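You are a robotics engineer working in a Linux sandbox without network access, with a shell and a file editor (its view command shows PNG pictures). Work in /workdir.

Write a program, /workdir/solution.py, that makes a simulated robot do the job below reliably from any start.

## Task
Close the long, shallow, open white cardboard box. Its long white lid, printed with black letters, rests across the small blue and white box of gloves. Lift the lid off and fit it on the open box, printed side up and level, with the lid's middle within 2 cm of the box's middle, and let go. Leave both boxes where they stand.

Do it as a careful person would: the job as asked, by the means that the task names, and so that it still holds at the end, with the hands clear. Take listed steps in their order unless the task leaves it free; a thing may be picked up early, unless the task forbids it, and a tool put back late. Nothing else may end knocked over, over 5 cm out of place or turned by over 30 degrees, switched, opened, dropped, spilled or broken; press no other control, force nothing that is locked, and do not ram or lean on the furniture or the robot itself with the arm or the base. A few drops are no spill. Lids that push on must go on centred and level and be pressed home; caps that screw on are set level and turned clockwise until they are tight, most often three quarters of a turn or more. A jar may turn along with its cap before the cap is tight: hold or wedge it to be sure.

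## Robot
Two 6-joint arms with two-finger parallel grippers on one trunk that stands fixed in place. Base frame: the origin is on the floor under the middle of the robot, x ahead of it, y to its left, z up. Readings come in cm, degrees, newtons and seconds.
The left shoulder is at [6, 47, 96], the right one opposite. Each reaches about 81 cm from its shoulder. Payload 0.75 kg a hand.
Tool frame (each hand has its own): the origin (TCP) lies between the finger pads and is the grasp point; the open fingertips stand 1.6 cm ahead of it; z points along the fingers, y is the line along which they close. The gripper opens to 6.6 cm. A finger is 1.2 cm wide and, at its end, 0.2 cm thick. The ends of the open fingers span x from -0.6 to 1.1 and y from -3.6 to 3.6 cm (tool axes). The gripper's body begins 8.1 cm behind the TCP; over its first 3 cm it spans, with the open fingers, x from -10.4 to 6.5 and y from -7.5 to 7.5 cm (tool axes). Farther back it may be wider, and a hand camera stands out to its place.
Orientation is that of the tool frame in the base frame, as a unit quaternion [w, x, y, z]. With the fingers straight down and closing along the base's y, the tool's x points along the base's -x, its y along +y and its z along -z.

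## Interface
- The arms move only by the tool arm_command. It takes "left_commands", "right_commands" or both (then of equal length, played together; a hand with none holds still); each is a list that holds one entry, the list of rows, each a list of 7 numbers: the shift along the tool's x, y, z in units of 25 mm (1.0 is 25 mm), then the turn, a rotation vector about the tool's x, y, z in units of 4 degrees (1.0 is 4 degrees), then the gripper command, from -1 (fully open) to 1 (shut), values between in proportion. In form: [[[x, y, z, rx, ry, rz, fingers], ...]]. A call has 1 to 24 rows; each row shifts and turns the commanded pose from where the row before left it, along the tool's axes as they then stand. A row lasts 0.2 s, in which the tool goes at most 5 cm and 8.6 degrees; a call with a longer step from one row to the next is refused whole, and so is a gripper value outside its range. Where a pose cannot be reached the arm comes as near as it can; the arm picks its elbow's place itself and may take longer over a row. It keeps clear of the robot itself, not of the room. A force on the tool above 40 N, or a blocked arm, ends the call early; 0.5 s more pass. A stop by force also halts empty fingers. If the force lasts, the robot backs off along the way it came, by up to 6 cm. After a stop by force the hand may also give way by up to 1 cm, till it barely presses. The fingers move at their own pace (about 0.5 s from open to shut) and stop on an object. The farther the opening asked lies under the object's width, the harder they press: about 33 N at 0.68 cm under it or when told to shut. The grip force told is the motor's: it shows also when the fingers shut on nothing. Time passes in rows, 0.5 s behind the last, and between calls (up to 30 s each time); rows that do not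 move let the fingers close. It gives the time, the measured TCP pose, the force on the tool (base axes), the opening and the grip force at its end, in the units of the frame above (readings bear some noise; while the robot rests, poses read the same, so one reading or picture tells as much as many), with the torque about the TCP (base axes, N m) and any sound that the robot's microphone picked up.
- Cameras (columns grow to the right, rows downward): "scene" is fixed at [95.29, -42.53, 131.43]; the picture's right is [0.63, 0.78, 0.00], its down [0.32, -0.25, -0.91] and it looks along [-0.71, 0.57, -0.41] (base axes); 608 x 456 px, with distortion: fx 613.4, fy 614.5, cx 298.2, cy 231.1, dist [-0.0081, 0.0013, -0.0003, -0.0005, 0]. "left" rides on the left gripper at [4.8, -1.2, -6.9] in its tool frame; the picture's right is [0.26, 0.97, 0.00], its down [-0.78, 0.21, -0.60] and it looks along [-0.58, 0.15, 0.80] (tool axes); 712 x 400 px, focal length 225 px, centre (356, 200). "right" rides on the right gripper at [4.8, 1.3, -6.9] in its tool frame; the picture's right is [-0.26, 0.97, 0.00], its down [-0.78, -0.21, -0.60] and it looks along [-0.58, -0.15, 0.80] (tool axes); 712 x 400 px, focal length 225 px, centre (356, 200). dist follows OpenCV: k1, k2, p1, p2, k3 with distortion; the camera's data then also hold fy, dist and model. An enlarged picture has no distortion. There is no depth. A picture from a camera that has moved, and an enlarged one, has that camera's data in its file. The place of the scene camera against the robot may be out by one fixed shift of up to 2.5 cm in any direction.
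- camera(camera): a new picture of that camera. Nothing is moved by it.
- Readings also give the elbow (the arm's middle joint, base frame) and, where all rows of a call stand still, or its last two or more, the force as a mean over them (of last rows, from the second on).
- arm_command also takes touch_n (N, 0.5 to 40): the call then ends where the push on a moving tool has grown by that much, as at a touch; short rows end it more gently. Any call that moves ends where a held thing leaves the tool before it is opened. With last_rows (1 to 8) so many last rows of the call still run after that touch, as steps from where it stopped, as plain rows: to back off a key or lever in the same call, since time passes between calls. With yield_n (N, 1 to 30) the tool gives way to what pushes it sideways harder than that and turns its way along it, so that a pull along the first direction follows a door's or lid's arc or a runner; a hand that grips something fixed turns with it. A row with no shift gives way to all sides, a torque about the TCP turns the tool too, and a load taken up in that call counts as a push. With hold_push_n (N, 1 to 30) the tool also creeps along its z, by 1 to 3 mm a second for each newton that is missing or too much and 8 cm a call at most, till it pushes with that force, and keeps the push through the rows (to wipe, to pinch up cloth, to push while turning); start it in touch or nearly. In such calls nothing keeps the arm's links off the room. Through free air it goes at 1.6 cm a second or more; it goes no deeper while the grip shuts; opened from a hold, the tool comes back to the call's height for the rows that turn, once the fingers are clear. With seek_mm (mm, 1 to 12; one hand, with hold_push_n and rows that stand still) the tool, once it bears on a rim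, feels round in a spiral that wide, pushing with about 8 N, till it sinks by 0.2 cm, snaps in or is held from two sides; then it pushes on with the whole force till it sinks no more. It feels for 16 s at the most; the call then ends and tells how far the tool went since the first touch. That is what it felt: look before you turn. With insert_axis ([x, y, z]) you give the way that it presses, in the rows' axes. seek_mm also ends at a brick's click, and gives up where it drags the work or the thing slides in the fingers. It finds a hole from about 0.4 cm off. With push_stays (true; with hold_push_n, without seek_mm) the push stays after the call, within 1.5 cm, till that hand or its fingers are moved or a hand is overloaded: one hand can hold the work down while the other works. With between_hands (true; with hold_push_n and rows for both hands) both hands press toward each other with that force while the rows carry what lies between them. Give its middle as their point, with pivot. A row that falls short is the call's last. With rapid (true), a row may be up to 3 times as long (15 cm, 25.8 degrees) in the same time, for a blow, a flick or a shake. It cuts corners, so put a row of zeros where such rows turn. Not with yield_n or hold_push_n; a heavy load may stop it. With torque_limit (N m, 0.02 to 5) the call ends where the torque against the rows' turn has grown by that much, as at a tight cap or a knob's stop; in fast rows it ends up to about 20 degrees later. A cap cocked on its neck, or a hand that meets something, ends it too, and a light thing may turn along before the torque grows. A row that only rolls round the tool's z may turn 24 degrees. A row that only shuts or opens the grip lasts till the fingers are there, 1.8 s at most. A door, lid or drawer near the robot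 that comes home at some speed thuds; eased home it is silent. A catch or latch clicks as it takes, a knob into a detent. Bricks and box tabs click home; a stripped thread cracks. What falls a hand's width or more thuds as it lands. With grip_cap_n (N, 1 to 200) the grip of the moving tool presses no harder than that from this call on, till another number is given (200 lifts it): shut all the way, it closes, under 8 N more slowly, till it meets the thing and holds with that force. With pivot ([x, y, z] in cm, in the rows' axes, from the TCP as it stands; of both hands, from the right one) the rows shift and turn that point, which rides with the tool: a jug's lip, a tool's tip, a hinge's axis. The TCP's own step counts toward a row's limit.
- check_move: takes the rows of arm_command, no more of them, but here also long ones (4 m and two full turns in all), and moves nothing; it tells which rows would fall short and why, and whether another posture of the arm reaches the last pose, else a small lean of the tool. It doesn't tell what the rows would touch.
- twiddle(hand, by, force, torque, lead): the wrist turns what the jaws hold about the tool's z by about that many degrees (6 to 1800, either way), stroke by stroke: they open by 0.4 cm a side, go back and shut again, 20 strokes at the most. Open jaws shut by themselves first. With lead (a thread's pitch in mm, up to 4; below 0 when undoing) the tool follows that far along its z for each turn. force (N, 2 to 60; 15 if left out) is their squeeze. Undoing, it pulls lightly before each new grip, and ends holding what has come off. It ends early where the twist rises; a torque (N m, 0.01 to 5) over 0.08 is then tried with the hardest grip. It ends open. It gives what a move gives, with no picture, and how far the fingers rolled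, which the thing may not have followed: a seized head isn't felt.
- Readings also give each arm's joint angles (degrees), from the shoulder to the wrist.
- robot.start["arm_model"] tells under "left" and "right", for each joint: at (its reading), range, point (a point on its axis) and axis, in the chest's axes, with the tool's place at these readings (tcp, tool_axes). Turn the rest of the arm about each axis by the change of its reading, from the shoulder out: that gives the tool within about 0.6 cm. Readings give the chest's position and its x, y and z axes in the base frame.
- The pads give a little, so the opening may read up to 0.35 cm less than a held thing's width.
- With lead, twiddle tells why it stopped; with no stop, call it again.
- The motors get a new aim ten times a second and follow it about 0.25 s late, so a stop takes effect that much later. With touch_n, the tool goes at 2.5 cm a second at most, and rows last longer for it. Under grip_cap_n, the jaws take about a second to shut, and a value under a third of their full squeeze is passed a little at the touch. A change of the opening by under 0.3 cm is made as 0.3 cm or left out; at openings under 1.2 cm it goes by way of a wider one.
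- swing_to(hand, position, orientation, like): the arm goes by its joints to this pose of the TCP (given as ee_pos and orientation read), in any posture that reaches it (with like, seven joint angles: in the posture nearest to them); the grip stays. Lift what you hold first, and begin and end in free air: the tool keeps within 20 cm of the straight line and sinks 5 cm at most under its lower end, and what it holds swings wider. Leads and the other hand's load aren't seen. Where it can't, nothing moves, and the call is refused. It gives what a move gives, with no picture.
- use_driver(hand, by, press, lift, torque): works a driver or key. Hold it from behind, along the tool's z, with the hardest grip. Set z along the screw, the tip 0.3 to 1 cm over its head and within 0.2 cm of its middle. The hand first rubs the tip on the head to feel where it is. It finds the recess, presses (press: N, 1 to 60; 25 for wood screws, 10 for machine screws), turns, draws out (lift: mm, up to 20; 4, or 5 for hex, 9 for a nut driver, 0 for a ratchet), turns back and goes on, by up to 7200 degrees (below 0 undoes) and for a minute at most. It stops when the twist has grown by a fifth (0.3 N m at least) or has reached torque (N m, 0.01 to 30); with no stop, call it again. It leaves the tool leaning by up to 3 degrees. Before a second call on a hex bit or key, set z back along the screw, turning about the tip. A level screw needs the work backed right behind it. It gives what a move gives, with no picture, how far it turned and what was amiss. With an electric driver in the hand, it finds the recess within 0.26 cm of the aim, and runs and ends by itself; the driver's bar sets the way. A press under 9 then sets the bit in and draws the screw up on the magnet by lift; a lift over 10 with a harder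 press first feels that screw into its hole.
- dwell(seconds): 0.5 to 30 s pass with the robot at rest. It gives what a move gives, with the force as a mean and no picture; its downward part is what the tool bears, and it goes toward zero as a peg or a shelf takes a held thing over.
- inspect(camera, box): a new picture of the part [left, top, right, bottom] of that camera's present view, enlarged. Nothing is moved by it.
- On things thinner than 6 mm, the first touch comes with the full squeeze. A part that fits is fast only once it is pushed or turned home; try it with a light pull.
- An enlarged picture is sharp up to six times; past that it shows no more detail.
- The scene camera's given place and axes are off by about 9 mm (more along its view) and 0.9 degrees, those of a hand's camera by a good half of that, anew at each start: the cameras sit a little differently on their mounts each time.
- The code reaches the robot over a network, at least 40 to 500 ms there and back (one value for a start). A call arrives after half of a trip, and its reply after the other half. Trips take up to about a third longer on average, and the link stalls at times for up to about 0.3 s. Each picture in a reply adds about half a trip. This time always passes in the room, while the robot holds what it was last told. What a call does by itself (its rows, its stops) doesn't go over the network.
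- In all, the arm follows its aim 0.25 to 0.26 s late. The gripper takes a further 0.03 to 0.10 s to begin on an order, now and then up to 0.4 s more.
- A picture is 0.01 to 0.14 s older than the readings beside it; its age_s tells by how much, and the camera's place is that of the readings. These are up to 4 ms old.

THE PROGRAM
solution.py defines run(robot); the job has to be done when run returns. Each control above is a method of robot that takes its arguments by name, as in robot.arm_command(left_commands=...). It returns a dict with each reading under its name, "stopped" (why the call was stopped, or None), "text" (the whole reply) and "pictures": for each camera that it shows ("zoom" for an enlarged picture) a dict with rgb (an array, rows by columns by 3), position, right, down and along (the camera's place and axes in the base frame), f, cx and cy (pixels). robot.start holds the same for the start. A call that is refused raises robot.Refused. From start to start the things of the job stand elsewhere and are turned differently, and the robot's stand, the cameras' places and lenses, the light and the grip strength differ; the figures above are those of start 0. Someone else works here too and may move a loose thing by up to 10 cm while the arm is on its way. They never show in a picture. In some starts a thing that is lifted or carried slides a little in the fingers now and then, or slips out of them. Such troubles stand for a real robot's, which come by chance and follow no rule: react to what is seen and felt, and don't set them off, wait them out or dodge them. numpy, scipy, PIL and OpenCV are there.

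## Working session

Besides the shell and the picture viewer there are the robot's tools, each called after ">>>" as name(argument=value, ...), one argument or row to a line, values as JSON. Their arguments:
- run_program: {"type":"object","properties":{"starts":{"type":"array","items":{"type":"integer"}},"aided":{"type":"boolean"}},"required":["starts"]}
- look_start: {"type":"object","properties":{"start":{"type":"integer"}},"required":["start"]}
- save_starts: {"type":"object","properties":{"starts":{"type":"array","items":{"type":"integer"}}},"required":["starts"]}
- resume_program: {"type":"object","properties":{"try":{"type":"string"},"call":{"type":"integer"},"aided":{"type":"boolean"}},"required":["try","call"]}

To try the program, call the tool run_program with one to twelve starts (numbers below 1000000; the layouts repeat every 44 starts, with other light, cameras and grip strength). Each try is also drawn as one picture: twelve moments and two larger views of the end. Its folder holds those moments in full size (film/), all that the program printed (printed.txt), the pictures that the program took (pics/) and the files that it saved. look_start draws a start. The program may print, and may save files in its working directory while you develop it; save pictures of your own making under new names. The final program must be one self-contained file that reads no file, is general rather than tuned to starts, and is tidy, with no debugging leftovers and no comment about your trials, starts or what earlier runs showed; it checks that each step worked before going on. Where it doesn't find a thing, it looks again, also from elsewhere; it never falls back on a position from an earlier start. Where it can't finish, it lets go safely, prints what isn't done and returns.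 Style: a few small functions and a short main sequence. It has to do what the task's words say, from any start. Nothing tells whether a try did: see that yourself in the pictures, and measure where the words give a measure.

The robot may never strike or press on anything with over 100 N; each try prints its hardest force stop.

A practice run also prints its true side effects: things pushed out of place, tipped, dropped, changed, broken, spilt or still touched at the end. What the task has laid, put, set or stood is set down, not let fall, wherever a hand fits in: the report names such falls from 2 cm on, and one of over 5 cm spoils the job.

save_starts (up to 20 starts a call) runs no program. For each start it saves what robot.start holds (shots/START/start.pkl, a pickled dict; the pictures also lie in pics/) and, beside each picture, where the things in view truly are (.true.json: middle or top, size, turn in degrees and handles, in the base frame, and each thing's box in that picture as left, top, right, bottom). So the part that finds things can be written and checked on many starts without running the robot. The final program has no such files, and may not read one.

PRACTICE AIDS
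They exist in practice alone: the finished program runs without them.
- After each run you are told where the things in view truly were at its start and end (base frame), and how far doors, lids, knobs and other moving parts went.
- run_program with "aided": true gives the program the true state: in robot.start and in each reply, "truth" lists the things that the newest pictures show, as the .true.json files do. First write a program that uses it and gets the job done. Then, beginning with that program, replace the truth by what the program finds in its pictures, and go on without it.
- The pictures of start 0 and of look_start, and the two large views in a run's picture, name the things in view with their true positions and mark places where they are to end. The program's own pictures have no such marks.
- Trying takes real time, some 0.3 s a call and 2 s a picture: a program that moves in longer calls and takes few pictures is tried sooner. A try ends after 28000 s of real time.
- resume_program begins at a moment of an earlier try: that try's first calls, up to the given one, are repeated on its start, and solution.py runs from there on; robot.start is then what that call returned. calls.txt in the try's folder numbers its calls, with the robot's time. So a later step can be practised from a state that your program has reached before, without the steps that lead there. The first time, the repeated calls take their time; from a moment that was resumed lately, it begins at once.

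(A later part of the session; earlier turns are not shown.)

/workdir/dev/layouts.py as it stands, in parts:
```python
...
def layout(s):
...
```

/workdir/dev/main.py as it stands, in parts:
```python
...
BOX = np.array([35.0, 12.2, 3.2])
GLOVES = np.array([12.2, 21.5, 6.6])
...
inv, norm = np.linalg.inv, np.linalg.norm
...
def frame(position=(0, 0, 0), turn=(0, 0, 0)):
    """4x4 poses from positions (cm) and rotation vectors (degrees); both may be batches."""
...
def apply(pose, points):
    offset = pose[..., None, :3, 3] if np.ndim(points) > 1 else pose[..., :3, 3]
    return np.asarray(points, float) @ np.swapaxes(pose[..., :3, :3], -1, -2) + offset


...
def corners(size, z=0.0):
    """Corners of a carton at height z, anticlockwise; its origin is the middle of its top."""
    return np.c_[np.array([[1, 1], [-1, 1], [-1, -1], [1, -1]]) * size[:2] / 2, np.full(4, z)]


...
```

```bash
cd /workdir; ls dev; cat dev/main.py
```

```text
base.py
e1.py
e2.py
e3.py
fing.py
layouts.py
main.py
reach.py
sheet.py
tplan.py
tv.py
vis.py
"""Close the chart paper box."""
import copy
import itertools

import cv2
import numpy as np
from scipy.ndimage import gaussian_filter1d
from scipy.spatial.transform import Rotation as Rot

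LID = np.array([35.8, 13.0, 3.3])
BOX = np.array([35.0, 12.2, 3.2])
GLOVES = np.array([12.2, 21.5, 6.6])
CARD = 0.2
BENCH_Z = 90.0
SIDE = {"left": 1, "right": -1}
OPEN, SHUT = -1.0, 1.0
SLOPE, BITE = 10.0, 1.4
inv, norm = np.linalg.inv, np.linalg.norm
rng = np.random.default_rng(0)


class Trouble(Exception):
    """A step did not work."""


def note(*args, **kwargs):  # DEV
    pass  # DEV


# ---------------------------------------------------------------- geometry

def frame(position=(0, 0, 0), turn=(0, 0, 0)):
    """4x4 poses from positions (cm) and rotation vectors (degrees); both may be batches."""
    position, turn = np.broadcast_arrays(np.asarray(position, float), np.asarray(turn, float))
    pose = np.tile(np.eye(4), position.shape[:-1] + (1, 1))
    matrices = Rot.from_rotvec(turn.reshape(-1, 3).copy(), degrees=True).as_matrix()
    pose[..., :3, :3], pose[..., :3, 3] = matrices.reshape(position.shape + (3,)), position
    return pose


def from_axes(position, x, y, z):
    pose = frame(position)
    pose[:3, :3] = Rot.from_matrix(np.c_[x, y, z]).as_matrix()
    return pose


def turn_of(pose):
    return Rot.from_matrix(pose[:3, :3]).as_rotvec(degrees=True)


def turned_about(point, turn):
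    return frame(point, turn) @ frame(-np.asarray(point, float))


def between(a, b, share):
    return frame(a[:3, 3] + share * (b[:3, 3] - a[:3, 3]), turn_of(a)) @ frame(turn=share * turn_of(inv(a) @ b))


def apply(pose, points):
    offset = pose[..., None, :3, 3] if np.ndim(points) > 1 else pose[..., :3, 3]
    return np.asarray(points, float) @ np.swapaxes(pose[..., :3, :3], -1, -2) + offset


def unit(v):
    return v / (norm(v, axis=-1, keepdims=True) + 1e-9)


def tilt(pose):
    return np.degrees(np.arccos(np.clip(pose[2, 2], -1, 1)))


def corners(size, z=0.0):
    """Corners of a carton at height z, anticlockwise; its origin is the middle of its top."""
    return np.c_[np.array([[1, 1], [-1, 1], [-1, -1], [1, -1]]) * size[:2] / 2, np.full(4, z)]


def gap(a, b):
    """How far the lid's corners at pose a lie from those at pose b, at most."""
    return norm(apply(a, corners(LID)) - apply(b, corners(LID)), axis=1).max()


# ---------------------------------------------------------------- seeing

class View:
    """A grey picture with its camera."""

    def __init__(self, picture, mount_error):
        self.grey = picture["rgb"].astype(np.float32).mean(2)
        self.dark = 0.5 * np.percentile(self.grey, 85)
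        self.f, self.centre = picture["f"], np.array([picture["cx"], picture["cy"]]) - 0.5
        self.pose = from_axes(*(picture[k] for k in ("position", "right", "down", "along"))) @ mount_error
        self.picture = picture  # DEV

    @property
    def eye(self):
        return self.pose[:3, 3]

    def project(self, pose, points):
        p = apply(inv(self.pose) @ pose, points)
        return p[..., :2] / np.maximum(p[..., 2:], 0.5) * self.f + self.centre

    def levelling(self, pose):
        """The turn about the camera that makes this pose level: it undoes the camera's tilt error."""
        return turned_about(self.eye, unit(np.cross(pose[:3, 2], [0, 0, 1])) * tilt(pose))


def sample(image, uv, outside=0.0):
    flat = uv.reshape(-1, uv.shape[-2], 2).astype(np.float32)
    parts = [cv2.remap(image, flat[i:i + 30000], None, cv2.INTER_LINEAR, borderValue=outside)
             for i in range(0, len(flat), 30000)]
    return np.concatenate(parts).reshape(uv.shape[:-1] + image.shape[2:])


def carton_edges(size, eye):
    """Edges of the lid or box that face the eye: (start, end, sign of the brightness step to their left)."""
    top, foot, inner = corners(size), corners(size, -size[2]), corners(size - 2 * CARD)
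    facing = np.cross(np.roll(top, -1, 0) - top, eye - top)[:, 2] < 0
    edges = []
    for i, j in zip(range(4), (1, 2, 3, 0)):
        if facing[i] or eye[2] > 0:
            edges.append((top[i], top[j], int(eye[2] > 4)))
        if facing[i]:
            edges.append((foot[i], foot[j], int(size is BOX)))
        if facing[i] or facing[j]:
            edges.append((top[j], foot[j], 0))
        if size is BOX:
            edges.append((inner[i], inner[j], -1))
    return edges


def finger_edges(width):
    """Outline of the fingers' ends in the tool frame, as the hand's own camera sees it."""
    edges = []
    for s in (1, -1):
        line = np.array([[1.31, 1.51, -1.4], [0.73, 0.15, 1.6], [0.73, 0, 1.6], [-0.26, 0, 1.6], [-1.68, 0.37, -2.4]])
        line = (line + [0, width / 2, 0]) * [1, s, 1]
        edges += [(line[i], line[i + 1], 0) for i in (0, 2, 3)]
    return edges


def behind_lid(points, eye, lid):
    p, e = apply(inv(lid), points), apply(inv(lid), eye)
    t = np.stack([LID * [-0.5, -0.5, -1] - 0.25 - p, LID * [0.5, 0.5, 0] + 0.25 - p]) / (e - p + 1e-9)
    return np.maximum(t.min(0).max(1), 0) < t.max(0).min(1)


def edge_steps(view, edges, pose, reach, cover):
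    """Cut the edges into pieces and find the brightness steps within reach (px) across each.
    Gives the steps' offsets and strengths, each piece's weight, its offset per change of pose, and the share in view."""
    pieces, signs, weight = [], [], []
    for a, b, sign in edges:
        n = 2 + int(norm(b - a) / 3.5)
        cuts = np.linspace(a, b, n + 1)
        pieces += list(zip(cuts[:-1], cuts[1:]))
        signs += [sign] * n
        weight += [np.clip(5 / n, 0.5, 1)] * n
    pieces, signs, weight = np.array(pieces), np.array(signs), np.array(weight)
    middle = pieces.mean(1)
    a, b = view.project(pose, pieces[:, 0]), view.project(pose, pieces[:, 1])
    left = unit(b - a)[:, ::-1] * [1, -1]
    offsets = np.arange(-reach - 2, reach + 2.1, 0.5)
    line = a[:, None] + (b - a)[:, None] * np.linspace(0.08, 0.92, 20)[:, None]
    strip = sample(view.grey, line[:, None] + offsets[:, None, None] * left[:, None, None], np.nan)
    seen = strip[:, np.abs(offsets) <= 4].max(1).min(1) > view.dark
    if cover is not None:
        seen &= ~behind_lid(apply(pose, middle), view.eye, cover)
    slope = np.nan_to_num(2 * gaussian_filter1d(strip.mean(2), 1.5, order=1, mode="nearest"))
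    size = np.abs(slope)
    before, after = np.roll(size, 1, 1), np.roll(size, -1, 1)
    peak = (size >= before) & (size > after)
    strength = peak * size ** 2 / (size ** 2 + 4.0) * np.where(slope * signs[:, None] < 0, 0.2, 1)
    place = offsets + peak * 0.25 * (before - after) / np.minimum(before + after - 2 * size, -1e-6)
    moved = view.project(pose @ frame(0.01 * np.eye(6)[:, :3], 0.01 * np.eye(6)[:, 3:]), middle)
    jacobian = ((moved - view.project(pose, middle)) * left).sum(2).T / 0.01
    use = seen & (norm(b - a, axis=1) > 5)
    return place[use], strength[use], weight[use], jacobian[use], seen.mean()


def best_change(place, strength, jacobian, prior, reach):
    """Random search for the change of pose that puts the most edge pieces on steps."""
    grid, rows, best = np.arange(-reach, reach + 0.1, 0.5), np.arange(len(place)), np.zeros((1, 6))
    for width in reach * np.array([0.3, 0.2, 0.15, 0.1, 0.07]):
        blur = np.exp(-0.5 * ((place[:, None] - grid[:, None]) / (0.7 * max(width, 1))) ** 2)
        table = (strength[:, None] * blur).max(2)
        scatter = inv(jacobian.T @ jacobian / len(place) / (0.6 * width) ** 2 + prior * (0.3 * reach / width) ** 2)
        tries = best[:, None] + rng.multivariate_normal(np.zeros(6), scatter, (len(best), 3000 // len(best)))
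        tries = tries.reshape(-1, 6)
        index = np.clip(np.rint(2 * (tries @ jacobian.T + reach)), 0, len(grid) - 1).astype(int)
        best = tries[np.argsort(0.3 * (tries @ prior * tries).sum(1) - table[rows, index].sum(1))[:30]]
    return best[0]


def fit(view, edges_from, pose, reach, spread=(2, 2, 2, 5, 5, 5), cover=None):
    """Move the pose (by about spread at most) until the model's edges lie on the picture's.
    Gives the pose, how well the edges in view match (0 to 1), and the share of them in view."""
    prior, change = np.diag(1 / np.square(spread)), np.zeros(6)
    for reach in (reach, reach // 2 + 1, 3, 2):
        edges = edges_from(apply(inv(pose), view.eye))
        place, strength, weight, jacobian, in_view = edge_steps(view, edges, pose, reach, cover)
        if len(place) < 6:
            return pose, 0.0, in_view
        change = best_change(place, strength * weight[:, None], jacobian, prior, reach) if reach > 3 else np.zeros(6)
        for _ in range(4):
            match = strength * np.exp(-0.5 * ((place - (jacobian @ change)[:, None]) / 1.2) ** 2)
            pull = jacobian.T * match.max(1) * weight
            change = np.linalg.solve(pull @ jacobian + prior, pull @ place[np.arange(len(place)), match.argmax(1)])
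        pose = pose @ frame(change[:3], change[3:])
    return pose, np.average(match.max(1), weights=weight), in_view


def climb(view, size, poses):
    """Let many guessed poses climb to where the top's outline lies on edges; gives the best distinct ones."""
    gy, gx = np.gradient(cv2.GaussianBlur(view.grey, (0, 0), 1.0))
    field = np.dstack([gx * gx - gy * gy, 2 * gx * gy]) / (gx * gx + gy * gy + 3.0)[..., None]
    field[cv2.dilate(view.grey, np.ones((5, 5))) < view.dark] = 0
    px_per_cm = view.f / norm(poses[:, :3, 3].mean(0) - view.eye)

    def rate(poses):
        a = view.project(poses, corners(size))
        side = np.roll(a, -1, -2) - a
        seen = sample(blurred, a[..., None, :] + side[..., None, :] * np.linspace(0.04, 0.96, 12)[:, None]).mean(-2)
        dx, dy = np.moveaxis(unit(side), -1, 0)
        return np.sqrt(np.maximum(seen[..., 0] * (dy * dy - dx * dx) - seen[..., 1] * 2 * dx * dy, 0)) @ [3, 2, 3, 2]

    for cm, count in ((1.2, 300), (0.8, 200), (0.6, 150), (0.4, 100), (0.3, 100), (0.2, 100)):
        blurred = cv2.GaussianBlur(field, (0, 0), cm * px_per_cm)
        poses = poses[np.argsort(-rate(poses))[:count]]
        for _ in range(2):
            noise = rng.normal(size=(len(poses), 20, 6)) * cm * (np.arange(20) > 0)[:, None]
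            tries = poses[:, None] @ frame(0.5 * noise[..., :3], noise[..., 3:] * [2, 1.5, 1.5])
            poses = tries[np.arange(len(poses)), rate(tries).argmax(1)]
    best = []
    for pose in poses[np.argsort(-rate(poses))]:
        if all(norm(pose[:3, 3] - other[:3, 3]) > 1.5 for other in best):
            best.append(pose)
    return best[:8]


def find(view, size, guesses, height=None, cover=None):
    """The pose of the lid or box near one of the guesses, or None. With height, it must lie level at that height."""
    found = []
    for pose in climb(view, size, guesses):
        reach = 4 + int(0.8 * view.f / norm(pose[:3, 3] - view.eye))
        pose, match, in_view = fit(view, lambda eye: carton_edges(size, eye), pose, reach, cover=cover)
        level = height is None or (tilt(pose) < 12 and abs((view.levelling(pose) @ pose)[2, 3] - height) < 3)
        if level and in_view > 0.5:
            found.append((match * min(in_view + 0.25, 1), pose))
    match, pose = max(found, key=lambda f: f[0], default=(0, None))
    note("find", size=size, match=match, view=view, pose=pose)  # DEV
    return pose if match > (0.55 if size is BOX else 0.75) else None


def level_guesses(view, centre, radius, n=40000):
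    """Level poses turned any way around a centre, as a camera with an unknown tilt error shows them."""
    places = centre + rng.uniform(-1, 1, (n, 3)) * [radius, radius, 0]
    poses = frame(places, rng.uniform(-90, 90, (n, 1)) * [0, 0, 1])
    return turned_about(view.eye, rng.normal(size=(n, 3)) * [3, 3, 0]) @ poses


def guesses_near(pose, cm, degrees, n=20000):
    return pose @ frame(rng.normal(size=(n, 3)) * cm, rng.normal(size=(n, 3)) * degrees)


def same_way(pose, like):
    """The carton looks alike turned by half a turn: take the pose that points like the other."""
    return pose if pose[:3, 0] @ like[:3, 0] > 0 else pose @ frame(turn=[0, 0, 180])


# ---------------------------------------------------------------- moving

class Arm:
    """One arm with its gripper and camera."""

    def __init__(self, robot, name):
        self.robot, self.name, self.grip, self.reply = robot, name, OPEN, robot.start
        self.mount_error = np.eye(4)
        self.whole = View(robot.start["pictures"][name], self.mount_error)
        self.mount = inv(self.pose) @ self.whole.pose

    @property
    def pose(self):
        pose = frame(self.reply[self.name + "_ee_pos"])
        pose[:3, :3] = Rot.from_quat(np.roll(self.reply[self.name + "_orientation"], -1)).as_matrix()
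        return pose

    @property
    def width(self):
        return self.reply[self.name + "_width"]

    def play(self, rows):
        for i in range(0, len(rows), 24):
            batch = [[*map(float, row), self.grip] for row in rows[i:i + 24]]
            self.reply = self.robot.arm_command(**{self.name + "_commands": [batch]})
            if self.reply["stopped"]:
                raise Trouble(self.reply["stopped"])

    def set_grip(self, grip):
        self.grip = float(np.clip(grip, OPEN, SHUT))
        self.play(np.zeros((3, 6)))

    def move(self, goal, step=1.5, tries=1, within=0.15):
        """Go straight toward the goal, step cm a row; each further try makes up for what the soft joints left over."""
        for _ in range(tries):
            way = inv(self.pose) @ goal
            shift, turn = way[:3, 3], turn_of(way)
            if norm(shift) < within and norm(turn) < 3 * within:
                return
            n = 1 + int(max(norm(shift) / step, norm(turn) / (2 * step)))
            self.play([np.r_[apply(frame(turn=-turn * i / n), shift) / 2.5, turn / 4] / n for i in range(n)])

    def displaced(self, now, goal):
        """The pose to command so that the tool, seen at now, gets to goal."""
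        pose = goal @ inv(now) @ self.pose
        pose[:3, 3] = self.pose[:3, 3] + goal[:3, 3] - now[:3, 3]
        return pose

    def swing(self, goal, joints):
        quat = np.roll(Rot.from_matrix(goal[:3, :3]).as_quat(), 1)
        self.reply = self.robot.swing_to(hand=self.name, position=goal[:3, 3].tolist(), orientation=quat.tolist(),
                                         like=list(map(float, joints)))
        if self.reply["stopped"]:
            raise Trouble(self.reply["stopped"])

    def look(self, points=None):
        """A picture from the hand's camera, enlarged to these points."""
        box = [0, 0, *self.whole.grey.shape[::-1]]
        if points is not None:
            uv = self.whole.project(self.whole.pose @ inv(self.pose @ self.mount @ self.mount_error), points)
            box = np.r_[np.clip(uv.min(0) - 20, 0, np.subtract(box[2:], 80)), np.clip(uv.max(0) + 20, 80, box[2:])]
        reply = self.robot.inspect(camera=self.name, box=[int(v) for v in box])
        note("look", arm=self, reply=reply)  # DEV
        return View(reply["pictures"]["zoom"], self.mount_error)

    def aimed(self, eye, target, right):
        """The tool pose that puts the camera at eye with the target in the part of the picture clear of the fingers."""
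        along = unit(np.subtract(target, eye))
        down = unit(np.cross(along, right))
        return from_axes(eye, np.cross(down, along), down, along) @ frame(turn=[-26, 0, 0]) @ inv(self.mount)


def postures(name, poses):
    """Joint angles along a path of tool poses, elbow up, and their least margin to the limits (degrees)."""
    side, upper, fore, hand, elbow_offset = SIDE[name], 30.58, 30.0, 19.97, 11.3
    poses = np.array(poses)
    x, y, z = (apply(poses, [0, 0, -hand]) - [6, 47 * side, 96]).T
    distance = np.sqrt(x * x + y * y + z * z)
    bend = np.degrees(np.arccos(np.clip((distance ** 2 - upper ** 2 - fore ** 2) / (2 * upper * fore), -1, 1)))
    waist, lean = np.degrees(np.arctan2(y, x)), np.degrees(np.arctan2(np.hypot(x, y), z)) - bend * 0.495
    forearm = Rot.from_euler("ZY", np.c_[waist, lean + bend - 90], degrees=True)
    tool = Rot.from_matrix(poses[:, :3, :3]) * Rot.from_euler("y", -90, degrees=True)
    wrist = (forearm.inv() * tool).as_euler("XYX", degrees=True)
    options = []
    for angles in (wrist, wrist * [1, -1, 1] - 180 * np.sign(wrist[0]) * [1, 0, 1]):
        roll, pitch, twist = np.unwrap(angles, period=360, axis=0).T
        joints = np.c_[-side * waist, lean - elbow_offset, 0 * x, bend + elbow_offset, -side * roll, pitch, -side * twist]
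        margins = [175 - abs(roll), 175 - abs(twist), pitch + 105, 126 - pitch, abs(pitch), 70 - joints[:, 1],
                   5 * (upper + fore - distance), 3 * (np.hypot(x, y) - 11), 130 - abs(waist)]
        options.append((joints, np.min(margins)))
    return max(options, key=lambda option: option[1])


def swing_to_view(arm, eye, target, length=(1, 0, 0)):
    """Aim the hand's camera at the target, with length across the picture."""
    poses = [arm.aimed(eye, target, np.multiply(length, s)) for s in (1, -1)]
    pose = max(poses, key=lambda p: min(postures(arm.name, [p])[1], 20) - abs(postures(arm.name, [p])[0][0, 4]) / 30)
    arm.swing(pose, postures(arm.name, [pose])[0][0])


# ---------------------------------------------------------------- planning

def pinch(foot, heading, camera_side, slope=SLOPE, bite=BITE):
    """Tool pose in the lid's frame: one finger on top, the other under the wall at foot."""
    s, c = np.sin(np.radians(slope)), np.cos(np.radians(slope))
    approach = frame([*foot, -LID[2]], [0, 0, heading]) @ frame(turn=[0, slope, 0])
    tcp = [bite - 1.6, -0.25 * camera_side, ((LID[2] + bite * s) / c + 0.09 * bite) / 2]
    return approach @ from_axes(tcp, [0, camera_side, 0], [0, 0, camera_side], [1, 0, 0])


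def pinches():
    """Pinches near the lid's -x end, each with a cost."""
    end, side = LID[:2] / 2
    for s, skew in itertools.product((1, -1), (0, 20, -20)):
        for foot, heading, cost in (((-end, 0), 0, 0), ((-end, 4 * s), 0, 1), ((3 - end, side * s), -90 * s, 4), ((7 - end, side * s), -90 * s, 4)):
            yield pinch(foot, heading + skew, s), cost + abs(skew) / 6, (foot, heading + skew, s)


def over_box(low, pitch, roll, beyond, aside, height):
    """Lid pose in the box's frame, tipped toward its far corner on the side low; that corner's foot is placed."""
    corner = LID * [0.5, 0.5 * low, -1]
    place = [corner[0] + beyond, corner[1] + low * aside, height]
    return frame(place, [0, pitch, 0]) @ frame(turn=[-low * roll, 0, 0]) @ frame(-corner)


def crowding(poses, lid, box):
    """How deep the hand reaches toward the glove box, or in beside the two boxes where the bench's apparatus stands."""
    hand = np.array([[0, 7.5, -9], [0, -7.5, -9], [-10.4, 0, -11], [6.5, 0, -9], [0, 4, -5], [0, -4, -5], [4, 0, -22], [-4, 0, -22]])
    points = apply(np.array(poses), hand).reshape(-1, 3)
    x, y, z = points.T
    left = np.minimum(x - 32, y - apply(box, corners(BOX))[:, 1].max() + 2)
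    right = np.minimum(np.minimum(x - 45, min(lid[1, 3] - 16, -24) - y), 112 - z)
    local = apply(inv(lid), points)
    gloves = np.minimum((GLOVES[:2] / 2 + 3 - np.abs(local[:, :2])).min(1), BENCH_Z + GLOVES[2] + 2 - z)
    return max(0, left.max()) + max(0, right.max()) + 2 * max(0, gloves.max())


def plan(lid, box):
    """Choose the hand, the pinch and the lid's end that give the most room from pick to release."""
    options = []
    for name, a, b, (grasp, cost, tag) in itertools.product(SIDE, (0, 180), (0, 180), pinches()):
        start, end = lid @ frame(turn=[0, 0, a]), box @ frame(turn=[0, 0, b])
        low = np.sign(apply(inv(end), lid[:3, 3])[1])
        pick, place = start @ grasp, end @ over_box(low, 7, 0, 0, 0, -3) @ grasp
        raised, hover = frame([0, 0, 5]) @ pick, end @ over_box(low, 10, 6, 1, 1, 3) @ grasp
        path = [viewpoint(start, grasp, 1), viewpoint(start, grasp, 0), pick]
        path += [between(raised, hover, share) for share in np.linspace(0, 1, 6)] + [place, place @ frame([0, 0, -5])]
        joints, margin = postures(name, path)
        cost += 2 * crowding(path, lid, box) + max(0, 25 - margin) ** 2 / 25 + norm(turn_of(inv(start) @ end)) / 30
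        if margin > 3:
            options.append((cost, name, start, end, grasp, low, joints[0], (tag, margin, crowding(path, lid, box))))
    if not options:
        raise Trouble("no hand can both take the lid and put it on")
    return min(options, key=lambda option: option[0])


def viewpoint(lid, grasp, far):
    """A pose on the way in to the pinch: just before the wall (far = 0), or looking down at it from above (1)."""
    pick = lid @ grasp
    axis = unit(np.cross([0, 0, 1], pick[:3, 2]))
    return frame([0, 0, 6 * far]) @ turned_about(pick[:3, 3], 25 * far * axis) @ pick @ frame([0, 0, -3.5 - 5 * far])
```

```bash
cd /workdir; cat dev/base.py; cat dev/e3.py; cat dev/tplan.py; cat dev/layouts.py; cat dev/sheet.py
```

```text
import numpy as np, time, cv2, pickle
from scipy.spatial.transform import Rotation as Rot
np.set_printoptions(precision=2,suppress=True,linewidth=200)
def turn(axes,deg): return Rot.from_euler(axes,deg,degrees=True).as_matrix()
def frame(p,R=np.eye(3)):
    T=np.eye(4); T[:3,:3]=R; T[:3,3]=p; return T
def shift(x,y,z): return frame([x,y,z])
inv=np.linalg.inv
class Arm:
    def __init__(s,robot,name):
        s.robot,s.name,s.grip=robot,name,-1; s.r=robot.start
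    @property
    def pose(s):
        q=s.r[s.name+'_orientation']; return frame(s.r[s.name+'_ee_pos'],Rot.from_quat([*q[1:],q[0]]).as_matrix())
    def move(s,T,speed=2.0,grip=None,**kw):
        if grip is not None: s.grip=grip
        A=s.pose; rv=Rot.from_matrix(A[:3,:3].T@T[:3,:3]).as_rotvec(); d=A[:3,:3].T@(T[:3,3]-A[:3,3])
        n=int(np.ceil(max(np.linalg.norm(d)/speed,np.degrees(np.linalg.norm(rv))/(2.5*speed),1)))
        rows=[[*(Rot.from_rotvec(-rv*i/n).apply(d)/n/2.5),*(np.degrees(rv)/n/4),s.grip] for i in range(n)]
        for i in range(0,n,24):
            s.r=s.robot.arm_command(**{s.name+'_commands':[[[float(v) for v in r] for r in rows[i:i+24]]]},**kw)
            if s.r['stopped']: print('STOP',s.r['stopped']); break
    def jaws(s,g,**kw):
        s.grip=g; s.r=s.robot.arm_command(**{s.name+'_commands':[[[0,0,0,0,0,0,g]]*3]},**kw)
    def swing(s,T,**kw):
        q=Rot.from_matrix(T[:3,:3]).as_quat()
        s.r=s.robot.swing_to(hand=s.name,position=T[:3,3].tolist(),orientation=[q[3],*q[:3]],**kw)
        if s.r['stopped']: print('STOP',s.r['stopped'])
    def show(s,tag):
        T=s.pose; z=T[:3,2]
        print(tag,s.r['time_s'],T[:3,3],'yaw %.1f tilt %.1f'%(np.degrees(np.arctan2(z[1],z[0])),np.degrees(np.arcsin(-z[2]))),'F',s.r[s.name+'_contact_force'],'w',s.r[s.name+'_width'],s.r[s.name+'_finger_force'],s.r[s.name+'_joint angles'],tr(s.r))
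def truth(r,n): return next((t for t in r.get('truth',[]) if t['name']==n),None)
def tr(r):
    out=''
    for n in ('chart paper box lid','chart paper box'):
        t=truth(r,n)
        if t: out+=f" |{t['centre']} y{t['yaw']} t{t['tilt']} {t['foot_top_z']}"
    return out
def side_hand(yaw,tilt,camera_left):
    R=np.array([[0,0,1.],[1,0,0],[0,1,0]]) if camera_left else np.array([[0,0,1.],[-1,0,0],[0,-1,0]])
    return turn('ZY',[yaw,tilt])@R
def look_at(p,target,up):
    z=np.array(target,float)-p; z/=np.linalg.norm(z); x=np.array(up,float); x-=z*(x@z); x/=np.linalg.norm(x)
    return frame(p,np.c_[x,np.cross(z,x),z])
def cam_frame(p): return frame(p['position'],Rot.from_matrix(np.c_[p['right'],p['down'],p['along']]).as_matrix())
def view_pose(arm,eye,target):
    st=arm.robot.start; q=st[arm.name+'_orientation']
    mount=inv(frame(st[arm.name+'_ee_pos'],Rot.from_quat([*q[1:],q[0]]).as_matrix()))@cam_frame(st['pictures'][arm.name])
    z=np.subtract(target,eye).astype(float); z/=np.linalg.norm(z); x=np.cross(z,[0,0,1]); x/=np.linalg.norm(x)
    return frame(eye,np.c_[x,np.cross(z,x),z]@turn('x',-24))@inv(mount)
def snap(robot,cam,tag,box=None):
    r=robot.inspect(camera=cam,box=box) if box else robot.camera(camera=cam)
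    p=r['pictures']['zoom' if box else cam]
    pickle.dump(dict(pic=p,truth=r.get('truth'),cam=cam),open(f'{tag}.pkl','wb')); return p
def zoom_box(pic,pts,m=15):
    P=(inv(cam_frame(pic))@np.c_[pts,np.ones(len(pts))].T).T
    uv=P[:,:2]/P[:,2:3]*pic['f']+[pic['cx'],pic['cy']]
    return [int(v) for v in np.r_[np.maximum(uv.min(0)-m,0),np.minimum(uv.max(0)+m,[712,400])]]
def corners(t):
    return np.array([t['centre']+turn('z',t['yaw'])@(np.array(t['size'])/2*[a,b,c]) for a in(-1,1) for b in(-1,1) for c in(-1,1)])
def run(robot):
    L=Arm(robot,'left'); R=Arm(robot,'right')
    lid=truth(robot.start,'chart paper box lid'); box=truth(robot.start,'chart paper box')
    for a in (L,R):
        T=shift(0,0,10)@a.pose; T[0,3]=min(T[0,3],27); a.move(T,4,grip=1)
    R.swing(view_pose(R,[42,-14,130],box['centre'])); p=snap(robot,'right','rb'); snap(robot,'right','rbz',zoom_box(p,corners(box)))
    R.swing(view_pose(R,[36,-30,133],lid['centre'])); p=snap(robot,'right','rl'); snap(robot,'right','rlz',zoom_box(p,corners(lid)))
    L.swing(view_pose(L,[24,30,128],box['centre'])); p=snap(robot,'left','lb'); snap(robot,'left','lbz',zoom_box(p,corners(box)))
    for a,y in ((R,-18),(L,12)):
        a.swing(view_pose(a,[36,y,124],[75,0,100]))
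        for g in (-1,0):
            a.jaws(g); snap(robot,a.name,f'f_{a.name}_{g}'); print(a.r[a.name+'_width'],end=' ')
        a.swing(view_pose(a,[25,y*2.2,130],[60,0,90]))
import sys,time; sys.path.insert(0,'/workdir/dev')
from layouts import layout
exec(open('/workdir/dev/main.py').read())
np.set_printoptions(precision=1,suppress=True,linewidth=200)
print(postures('right',[from_axes([27.48,-9.3,108.67],[-1,0,0],[0,1,0],[0,0,-1])]),postures('left',[frame([30.22,11.72,110.81],Rot.from_quat([-0.001,0.826,-0.564,-0.011]).as_rotvec(degrees=True))]))
for s in range(32):
    l,b,yaw,bath=layout(s); t=time.time()
    try:
        o=plan(frame([*l,99.9]),frame([*b,93.2],[0,0,yaw])); print(s,f'{o[0]:.1f}',o[1],np.array(o[7][0][0]),o[7][0][1:],f'margin {o[7][1]:.0f} crowd {o[7][2]:.1f}',o[6],f'{time.time()-t:.1f}s')
    except Trouble as e: print(s,e)
import json,numpy as np
def layout(s):
    T={}
    for c in ['scene','left','right']:
        for t in json.load(open(f'/workdir/shots/{s}/pics/000_{c}.true.json'))['things']: T[t['name']]=t
    lid=T['chart paper box lid']; box=T['chart paper box']
    bath=None
    if 'steel bath lid' in T: bath=np.array(T['steel bath lid']['centre'][:2])
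    elif 'centrifuge lid' in T: bath=np.array(T['centrifuge lid']['centre'][:2])+(-16.4,104)
    elif 'centrifuge speed knob' in T: bath=np.array(T['centrifuge speed knob']['centre'][:2])+(-1.5,107)
    return np.array(lid['centre'][:2]),np.array(box['centre'][:2]),(box['yaw']+90)%180-90,bath
import sys,cv2,numpy as np
out,cols=sys.argv[1],int(sys.argv[2]); ims=[]
for f in sys.argv[3:]:
    im=cv2.imread(f); 
    if ims: im=cv2.resize(im,ims[0].shape[1::-1])
    cv2.putText(im,'/'.join(f.split('/')[-3:]).replace('/pics',''),(5,15),0,0.5,(0,0,255),1); ims.append(im)
while len(ims)%cols: ims.append(np.zeros_like(ims[0]))
cv2.imwrite(out,np.vstack([np.hstack(ims[i:i+cols]) for i in range(0,len(ims),cols)]))
```

View /workdir/start0/pics/000_scene.png

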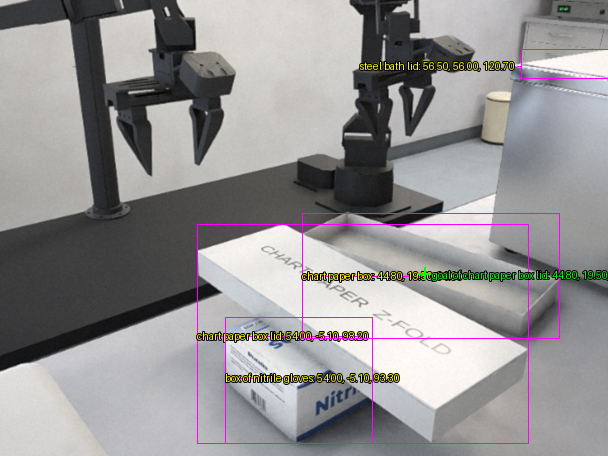

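```bash
cd /workdir; python3 dev/tplan.py; cat dev/tv.py; ls runs; nproc
```

```text
(array([[ 60.3,  15.7,   0. ,  64. ,   0. , 100.4,  60.3]]), np.float64(25.640463875559817)) (array([[ 34.2,  -9.8,   0. , 116. ,  75.1,  53.8,  -3.8]]), np.float64(53.79587449296312))
0 1.3 left [-17.9   4. ] (0, 1) margin 29 crowd 0.0 [ 81.9  26.7   0.   61.9 -54.6  84.1  -5.8] 0.2s
1 1.8 right [-17.9  -4. ] (0, -1) margin 22 crowd 0.0 [ 86.5  -8.    0.  108.8 -55.9  81.    7. ] 0.2s
2 14.0 right [-14.9  -6.5] (70, -1) margin 20 crowd 2.7 [  21.4  -16.5    0.   117.2 -127.   -50.3   16.7] 0.2s
3 0.9 right [-17.9   0. ] (0, -1) margin 28 crowd 0.0 [ 94.7  -2.3  -0.  102.5 -54.8  87.9  11.1] 0.2s
4 4.7 right [-10.9  -6.5] (90, -1) margin 24 crowd 0.0 [  19.3  -13.3    0.   114.2 -123.5  -68.     1.9] 0.2s
5 5.3 right [-10.9  -6.5] (90, -1) margin 19 crowd 0.0 [  -1.7  -22.2    0.   122.1 -124.8  -85.7   -9. ] 0.2s
6 0.7 right [-17.9   0. ] (0, -1) margin 38 crowd 0.0 [ 86.8  -3.7   0.  104.1 -55.8  81.4   6.8] 0.2s
7 1.2 left [-17.9   4. ] (0, 1) margin 31 crowd 0.0 [ 75.3  24.3   0.   65.8 -54.1  78.   -8.4] 0.2s
8 2.6 right [-17.9  -4. ] (0, -1) margin 19 crowd 0.0 [ 86.7  -3.9   0.  104.4 -55.8  81.4   6.8] 0.2s
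9 18.5 right [-14.9  -6.5] (90, -1) margin 7 crowd 0.0 [   8.3  -10.8    0.   111.8 -123.7  -77.    -4.4] 0.2s
10 5.1 right [-10.9  -6.5] (90, -1) margin 23 crowd 0.0 [   1.8   -6.9    0.   107.7 -124.3  -82.4   -7.9] 0.2s
11 1.2 right [-17.9  -4. ] (0, -1) margin 23 crowd 0.0 [ 63.3  -3.2   0.  103.6 -55.8  62.3  -6.8] 0.2s
12 4.2 right [-14.9  -6.5] (90, -1) margin 26 crowd 0.0 [  17.1   -7.3    0.   108.1 -123.5  -69.9    0.7] 0.2s
13 5.3 right [-14.9  -6.5] (90, -1) margin 21 crowd 0.0 [  19.9  -11.1    0.   112.1 -123.5  -67.5    2.3] 0.2s
14 5.1 right [-14.9  -6.5] (90, -1) margin 21 crowd 0.0 [  27.4  -29.7    0.   127.5 -125.4  -63.1    9.6] 0.2s
15 5.9 right [-17.9  -4. ] (20, -1) margin 20 crowd 0.0 [102.  -35.   -0.  130.9 -55.4  80.1   0.3] 0.2s
16 3.9 left [-17.9   0. ] (0, 1) margin 16 crowd 0.0 [ 87.9  34.7   0.   48.5 -55.   92.2  -6.8] 0.2s
17 3.7 right [-17.9   0. ] (20, 1) margin 23 crowd 0.0 [ 73.4  -6.3   0.  107.1 125.7 -54.1 -13.1] 0.2s
18 8.4 left [-10.9   6.5] (-90, 1) margin 18 crowd 0.0 [  50.1   28.8    0.    58.5 -138.9  -53.1   36.7] 0.2s
19 16.9 right [-14.9  -6.5] (70, -1) margin 21 crowd 4.1 [   1.3   -2.7    0.   103.  -123.8  -66.7    3.7] 0.2s
20 2.8 left [-17.9   0. ] (0, 1) margin 31 crowd 1.3 [ 87.7  25.9   0.   63.3 -55.   88.6  -2. ] 0.2s
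21 3.7 left [-17.9   0. ] (-20, 1) margin 25 crowd 0.0 [ 86.3  28.9   0.   58.3 -51.9  72.5 -16.4] 0.2s
22 8.2 right [-14.9  -6.5] (70, -1) margin 28 crowd 0.0 [  11.8  -13.4    0.   114.3 -124.7  -57.9    9.6] 0.2s
23 4.2 left [-17.9   4. ] (0, 1) margin 16 crowd 0.0 [ 87.9  34.4   0.   49.  -55.   92.   -6.6] 0.2s
24 1.4 left [-17.9   4. ] (0, 1) margin 30 crowd 0.0 [ 81.8  26.    0.   63.  -54.6  83.8  -5.5] 0.2s
25 17.8 right [-14.9  -6.5] (90, -1) margin 7 crowd 0.0 [  37.8  -12.5    0.   113.4 -125.9  -53.    13.7] 0.2s
26 5.8 right [-14.9  -6.5] (90, -1) margin 24 crowd 0.6 [  27.3  -29.5    0.   127.4 -125.3  -63.2    9.5] 0.2s
27 0.1 left [-17.9   0. ] (0, 1) margin 26 crowd 0.0 [ 82.   28.5   0.   59.1 -54.5  84.9  -6.6] 0.2s
28 18.8 right [-14.9  -6.5] (70, -1) margin 17 crowd 4.1 [   1.3    0.5    0.    99.3 -124.   -67.     4.1] 0.2s
29 4.6 right [-17.9  -4. ] (20, -1) margin 23 crowd 0.0 [ 72.2 -16.3   0.  117.  -54.   53.1 -14. ] 0.2s
30 8.9 left [-14.9   6.5] (-90, 1) margin 14 crowd 0.1 [  66.5   -4.7    0.   105.3 -142.5  -32.4   43.1] 0.2s
31 0.2 left [-17.9   0. ] (0, 1) margin 24 crowd 0.0 [ 94.3   9.9  -0.   87.1 -54.8  89.5   8.2] 0.2s
import sys,pickle,glob,time
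exec(open('/workdir/dev/vis.py').read())
np.set_printoptions(precision=2,suppress=True,linewidth=200)
def tpose(t): return frame(np.array(t['centre'])+[0,0,t['size'][2]/2],[0,0,t['yaw']])
def draw(im,view,size,pose,col):
    for a,b,s in carton_edges(size,apply(inv(pose),view.pose[:3,3])):
        P=apply(inv(view.pose)@pose,np.linspace(a,b,20)); ok=P[:,2]>1
        if ok.sum()>1:
            p=view.project(pose,np.linspace(a,b,20)[ok]); cv2.line(im,tuple((p[0]*16).astype(int)),tuple((p[-1]*16).astype(int)),col,1,cv2.LINE_AA,4)
def yaw(T): return np.degrees(np.arctan2(T[1,0],T[0,0]))
if __name__=='__main__':
  for f in sorted(sum([glob.glob(a) for a in sys.argv[1:]],[])):
    d=pickle.load(open(f,'rb')); v=View(d['pic']); im=d['pic']['rgb'][:,:,::-1].copy()
    for n,size,h,col in (('chart paper box lid',LID,99.9,(0,0,255)),('chart paper box',BOX,93.2,(0,200,0))):
        t=next((t for t in d['truth'] if t['name']==n),None)
        t0=time.time(); F=search(v,size,h); dt=time.time()-t0
        F=sorted([x for x in F if abs(x[2])<2.5 and x[3]<10],key=lambda x:-x[0]*min(x[1],0.8))
        o=f'{f[5:-4]} {n[-3:]} {dt:.1f}s '
        if F and t:
            m,iv,dz,tl,pose,lv=F[0]; T=tpose(t); draw(im,v,size,pose,col)
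            o+=f'm{m:.2f} v{iv:.2f} tilt{tl:.1f} err{lv[:3,3]-T[:3,3]} {(yaw(lv)-yaw(T)+90)%180-90:.1f} '
            o+=' next '+str([f'{x[0]:.2f}/{x[1]:.1f}' for x in F[1:] if np.linalg.norm(x[4][:3,3]-pose[:3,3])>1][:2])
        print(o)
    cv2.imwrite(f[:-4]+'_d.png',im)
002_start1
004_start0
005_start0
006_start0
006_start18
006_start25
006_start28
006_start4
006_start9
007_start1
007_start13
007_start18
007_start4
2
```

```bash
cd /workdir; cat > dev/gaps.py <<'E'
import sys; sys.path.insert(0,'/workdir/dev')
from layouts import layout
exec(open('/workdir/dev/main.py').read())
for s in range(32):
    l,b,yaw,bath=layout(s)
    def outline(T,size):
        c=apply(T,corners(size)); return np.concatenate([np.linspace(c[i],c[(i+1)%4],80) for i in range(4)])[:,:2]
    B=outline(frame([*b,0],[0,0,yaw]),BOX); G=outline(frame([*l,0]),GLOVES)
    print(s,l,b,round(yaw),'gap %.1f'%norm(B[:,None]-G,axis=2).min(),None if bath is None else bath.round(0))
E
python3 dev/gaps.py
```

```text
0 [54.  -5.1] [44.8 19.5] 10 gap 8.1 [56. 56.]
1 [ 49. -12.] [45.3 19.5] 13 gap 13.6 [52. 51.]
2 [54. -9.] [65.2 16.2] -5 gap 8.7 [57. 71.]
3 [ 44.3 -13. ] [52.2 20. ] 28 gap 8.6 [52. 56.]
4 [44.  -7.9] [39.  19.4] -22 gap 5.1 [46. 51.]
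5 [ 41. -18.] [40.1 21.8] -1 gap 22.8 [46. 51.]
6 [ 49.  -13.7] [44.  12.2] 21 gap 7.6 [52. 46.]
7 [59.2 -3. ] [51.9 26.8] 6 gap 13.0 [52. 66.]
8 [49.  -9.8] [44.2 17.5] 8 gap 10.1 [52. 56.]
9 [ 50.6 -13. ] [54.6 21.8] -31 gap 13.4 [57. 56.]
10 [ 49.  -16.3] [50.3 14.6] -26 gap 9.9 [52. 56.]
11 [ 62.3 -13. ] [49.6 11.2] 1 gap 7.5 None
12 [51.4 -8. ] [38.6 23.7] -6 gap 13.1 [46. 61.]
13 [49.  -7.2] [50.  17.5] -21 gap 5.1 [52. 56.]
14 [39.1 -8. ] [41.3 24.8] -10 gap 14.9 [52. 61.]
15 [ 42.1 -18. ] [53.6  6. ] -18 gap 8.2 None
16 [49.  -4.5] [46.9 22.5] -12 gap 8.1 [52. 56.]
17 [54.8 -8. ] [64.1 12.4] 6 gap 1.9 None
18 [ 49.  -20.8] [46.  15.5] 80 gap 7.3 [52. 56.]
19 [ 63.2 -18. ] [57.3 10.2] -22 gap 5.6 None
20 [49.  -1.2] [56.5 22.1] -8 gap 6.5 [52. 56.]
21 [ 49.  -10.3] [60.9 16.4] 11 gap 6.6 [52. 51.]
22 [ 56.9 -13. ] [47.2 14. ] -26 gap 3.1 [52. 56.]
23 [49.  -8.4] [53.6 18.7] -5 gap 10.1 [52. 56.]
24 [54.  -4.8] [49.9 24.4] 13 gap 11.4 [56. 56.]
25 [44.   0.4] [35.8 31.3] -16 gap 9.5 [46. 61.]
26 [39.2 -8. ] [43.3 19.5] -15 gap 9.6 [52. 61.]
27 [54.  -1.8] [49.8 17.6] -2 gap 2.2 None
28 [ 64.9 -18. ] [62.7 13.4] -28 gap 8.2 [56. 51.]
29 [54.  -9.7] [58.6 16.2] 2 gap 8.7 [57. 51.]
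30 [ 34.3 -13. ] [39.5 24.3] 5 gap 19.4 [46. 56.]
31 [44.   6.5] [54.4 31.3] 2 gap 7.4 [46. 61.]
```

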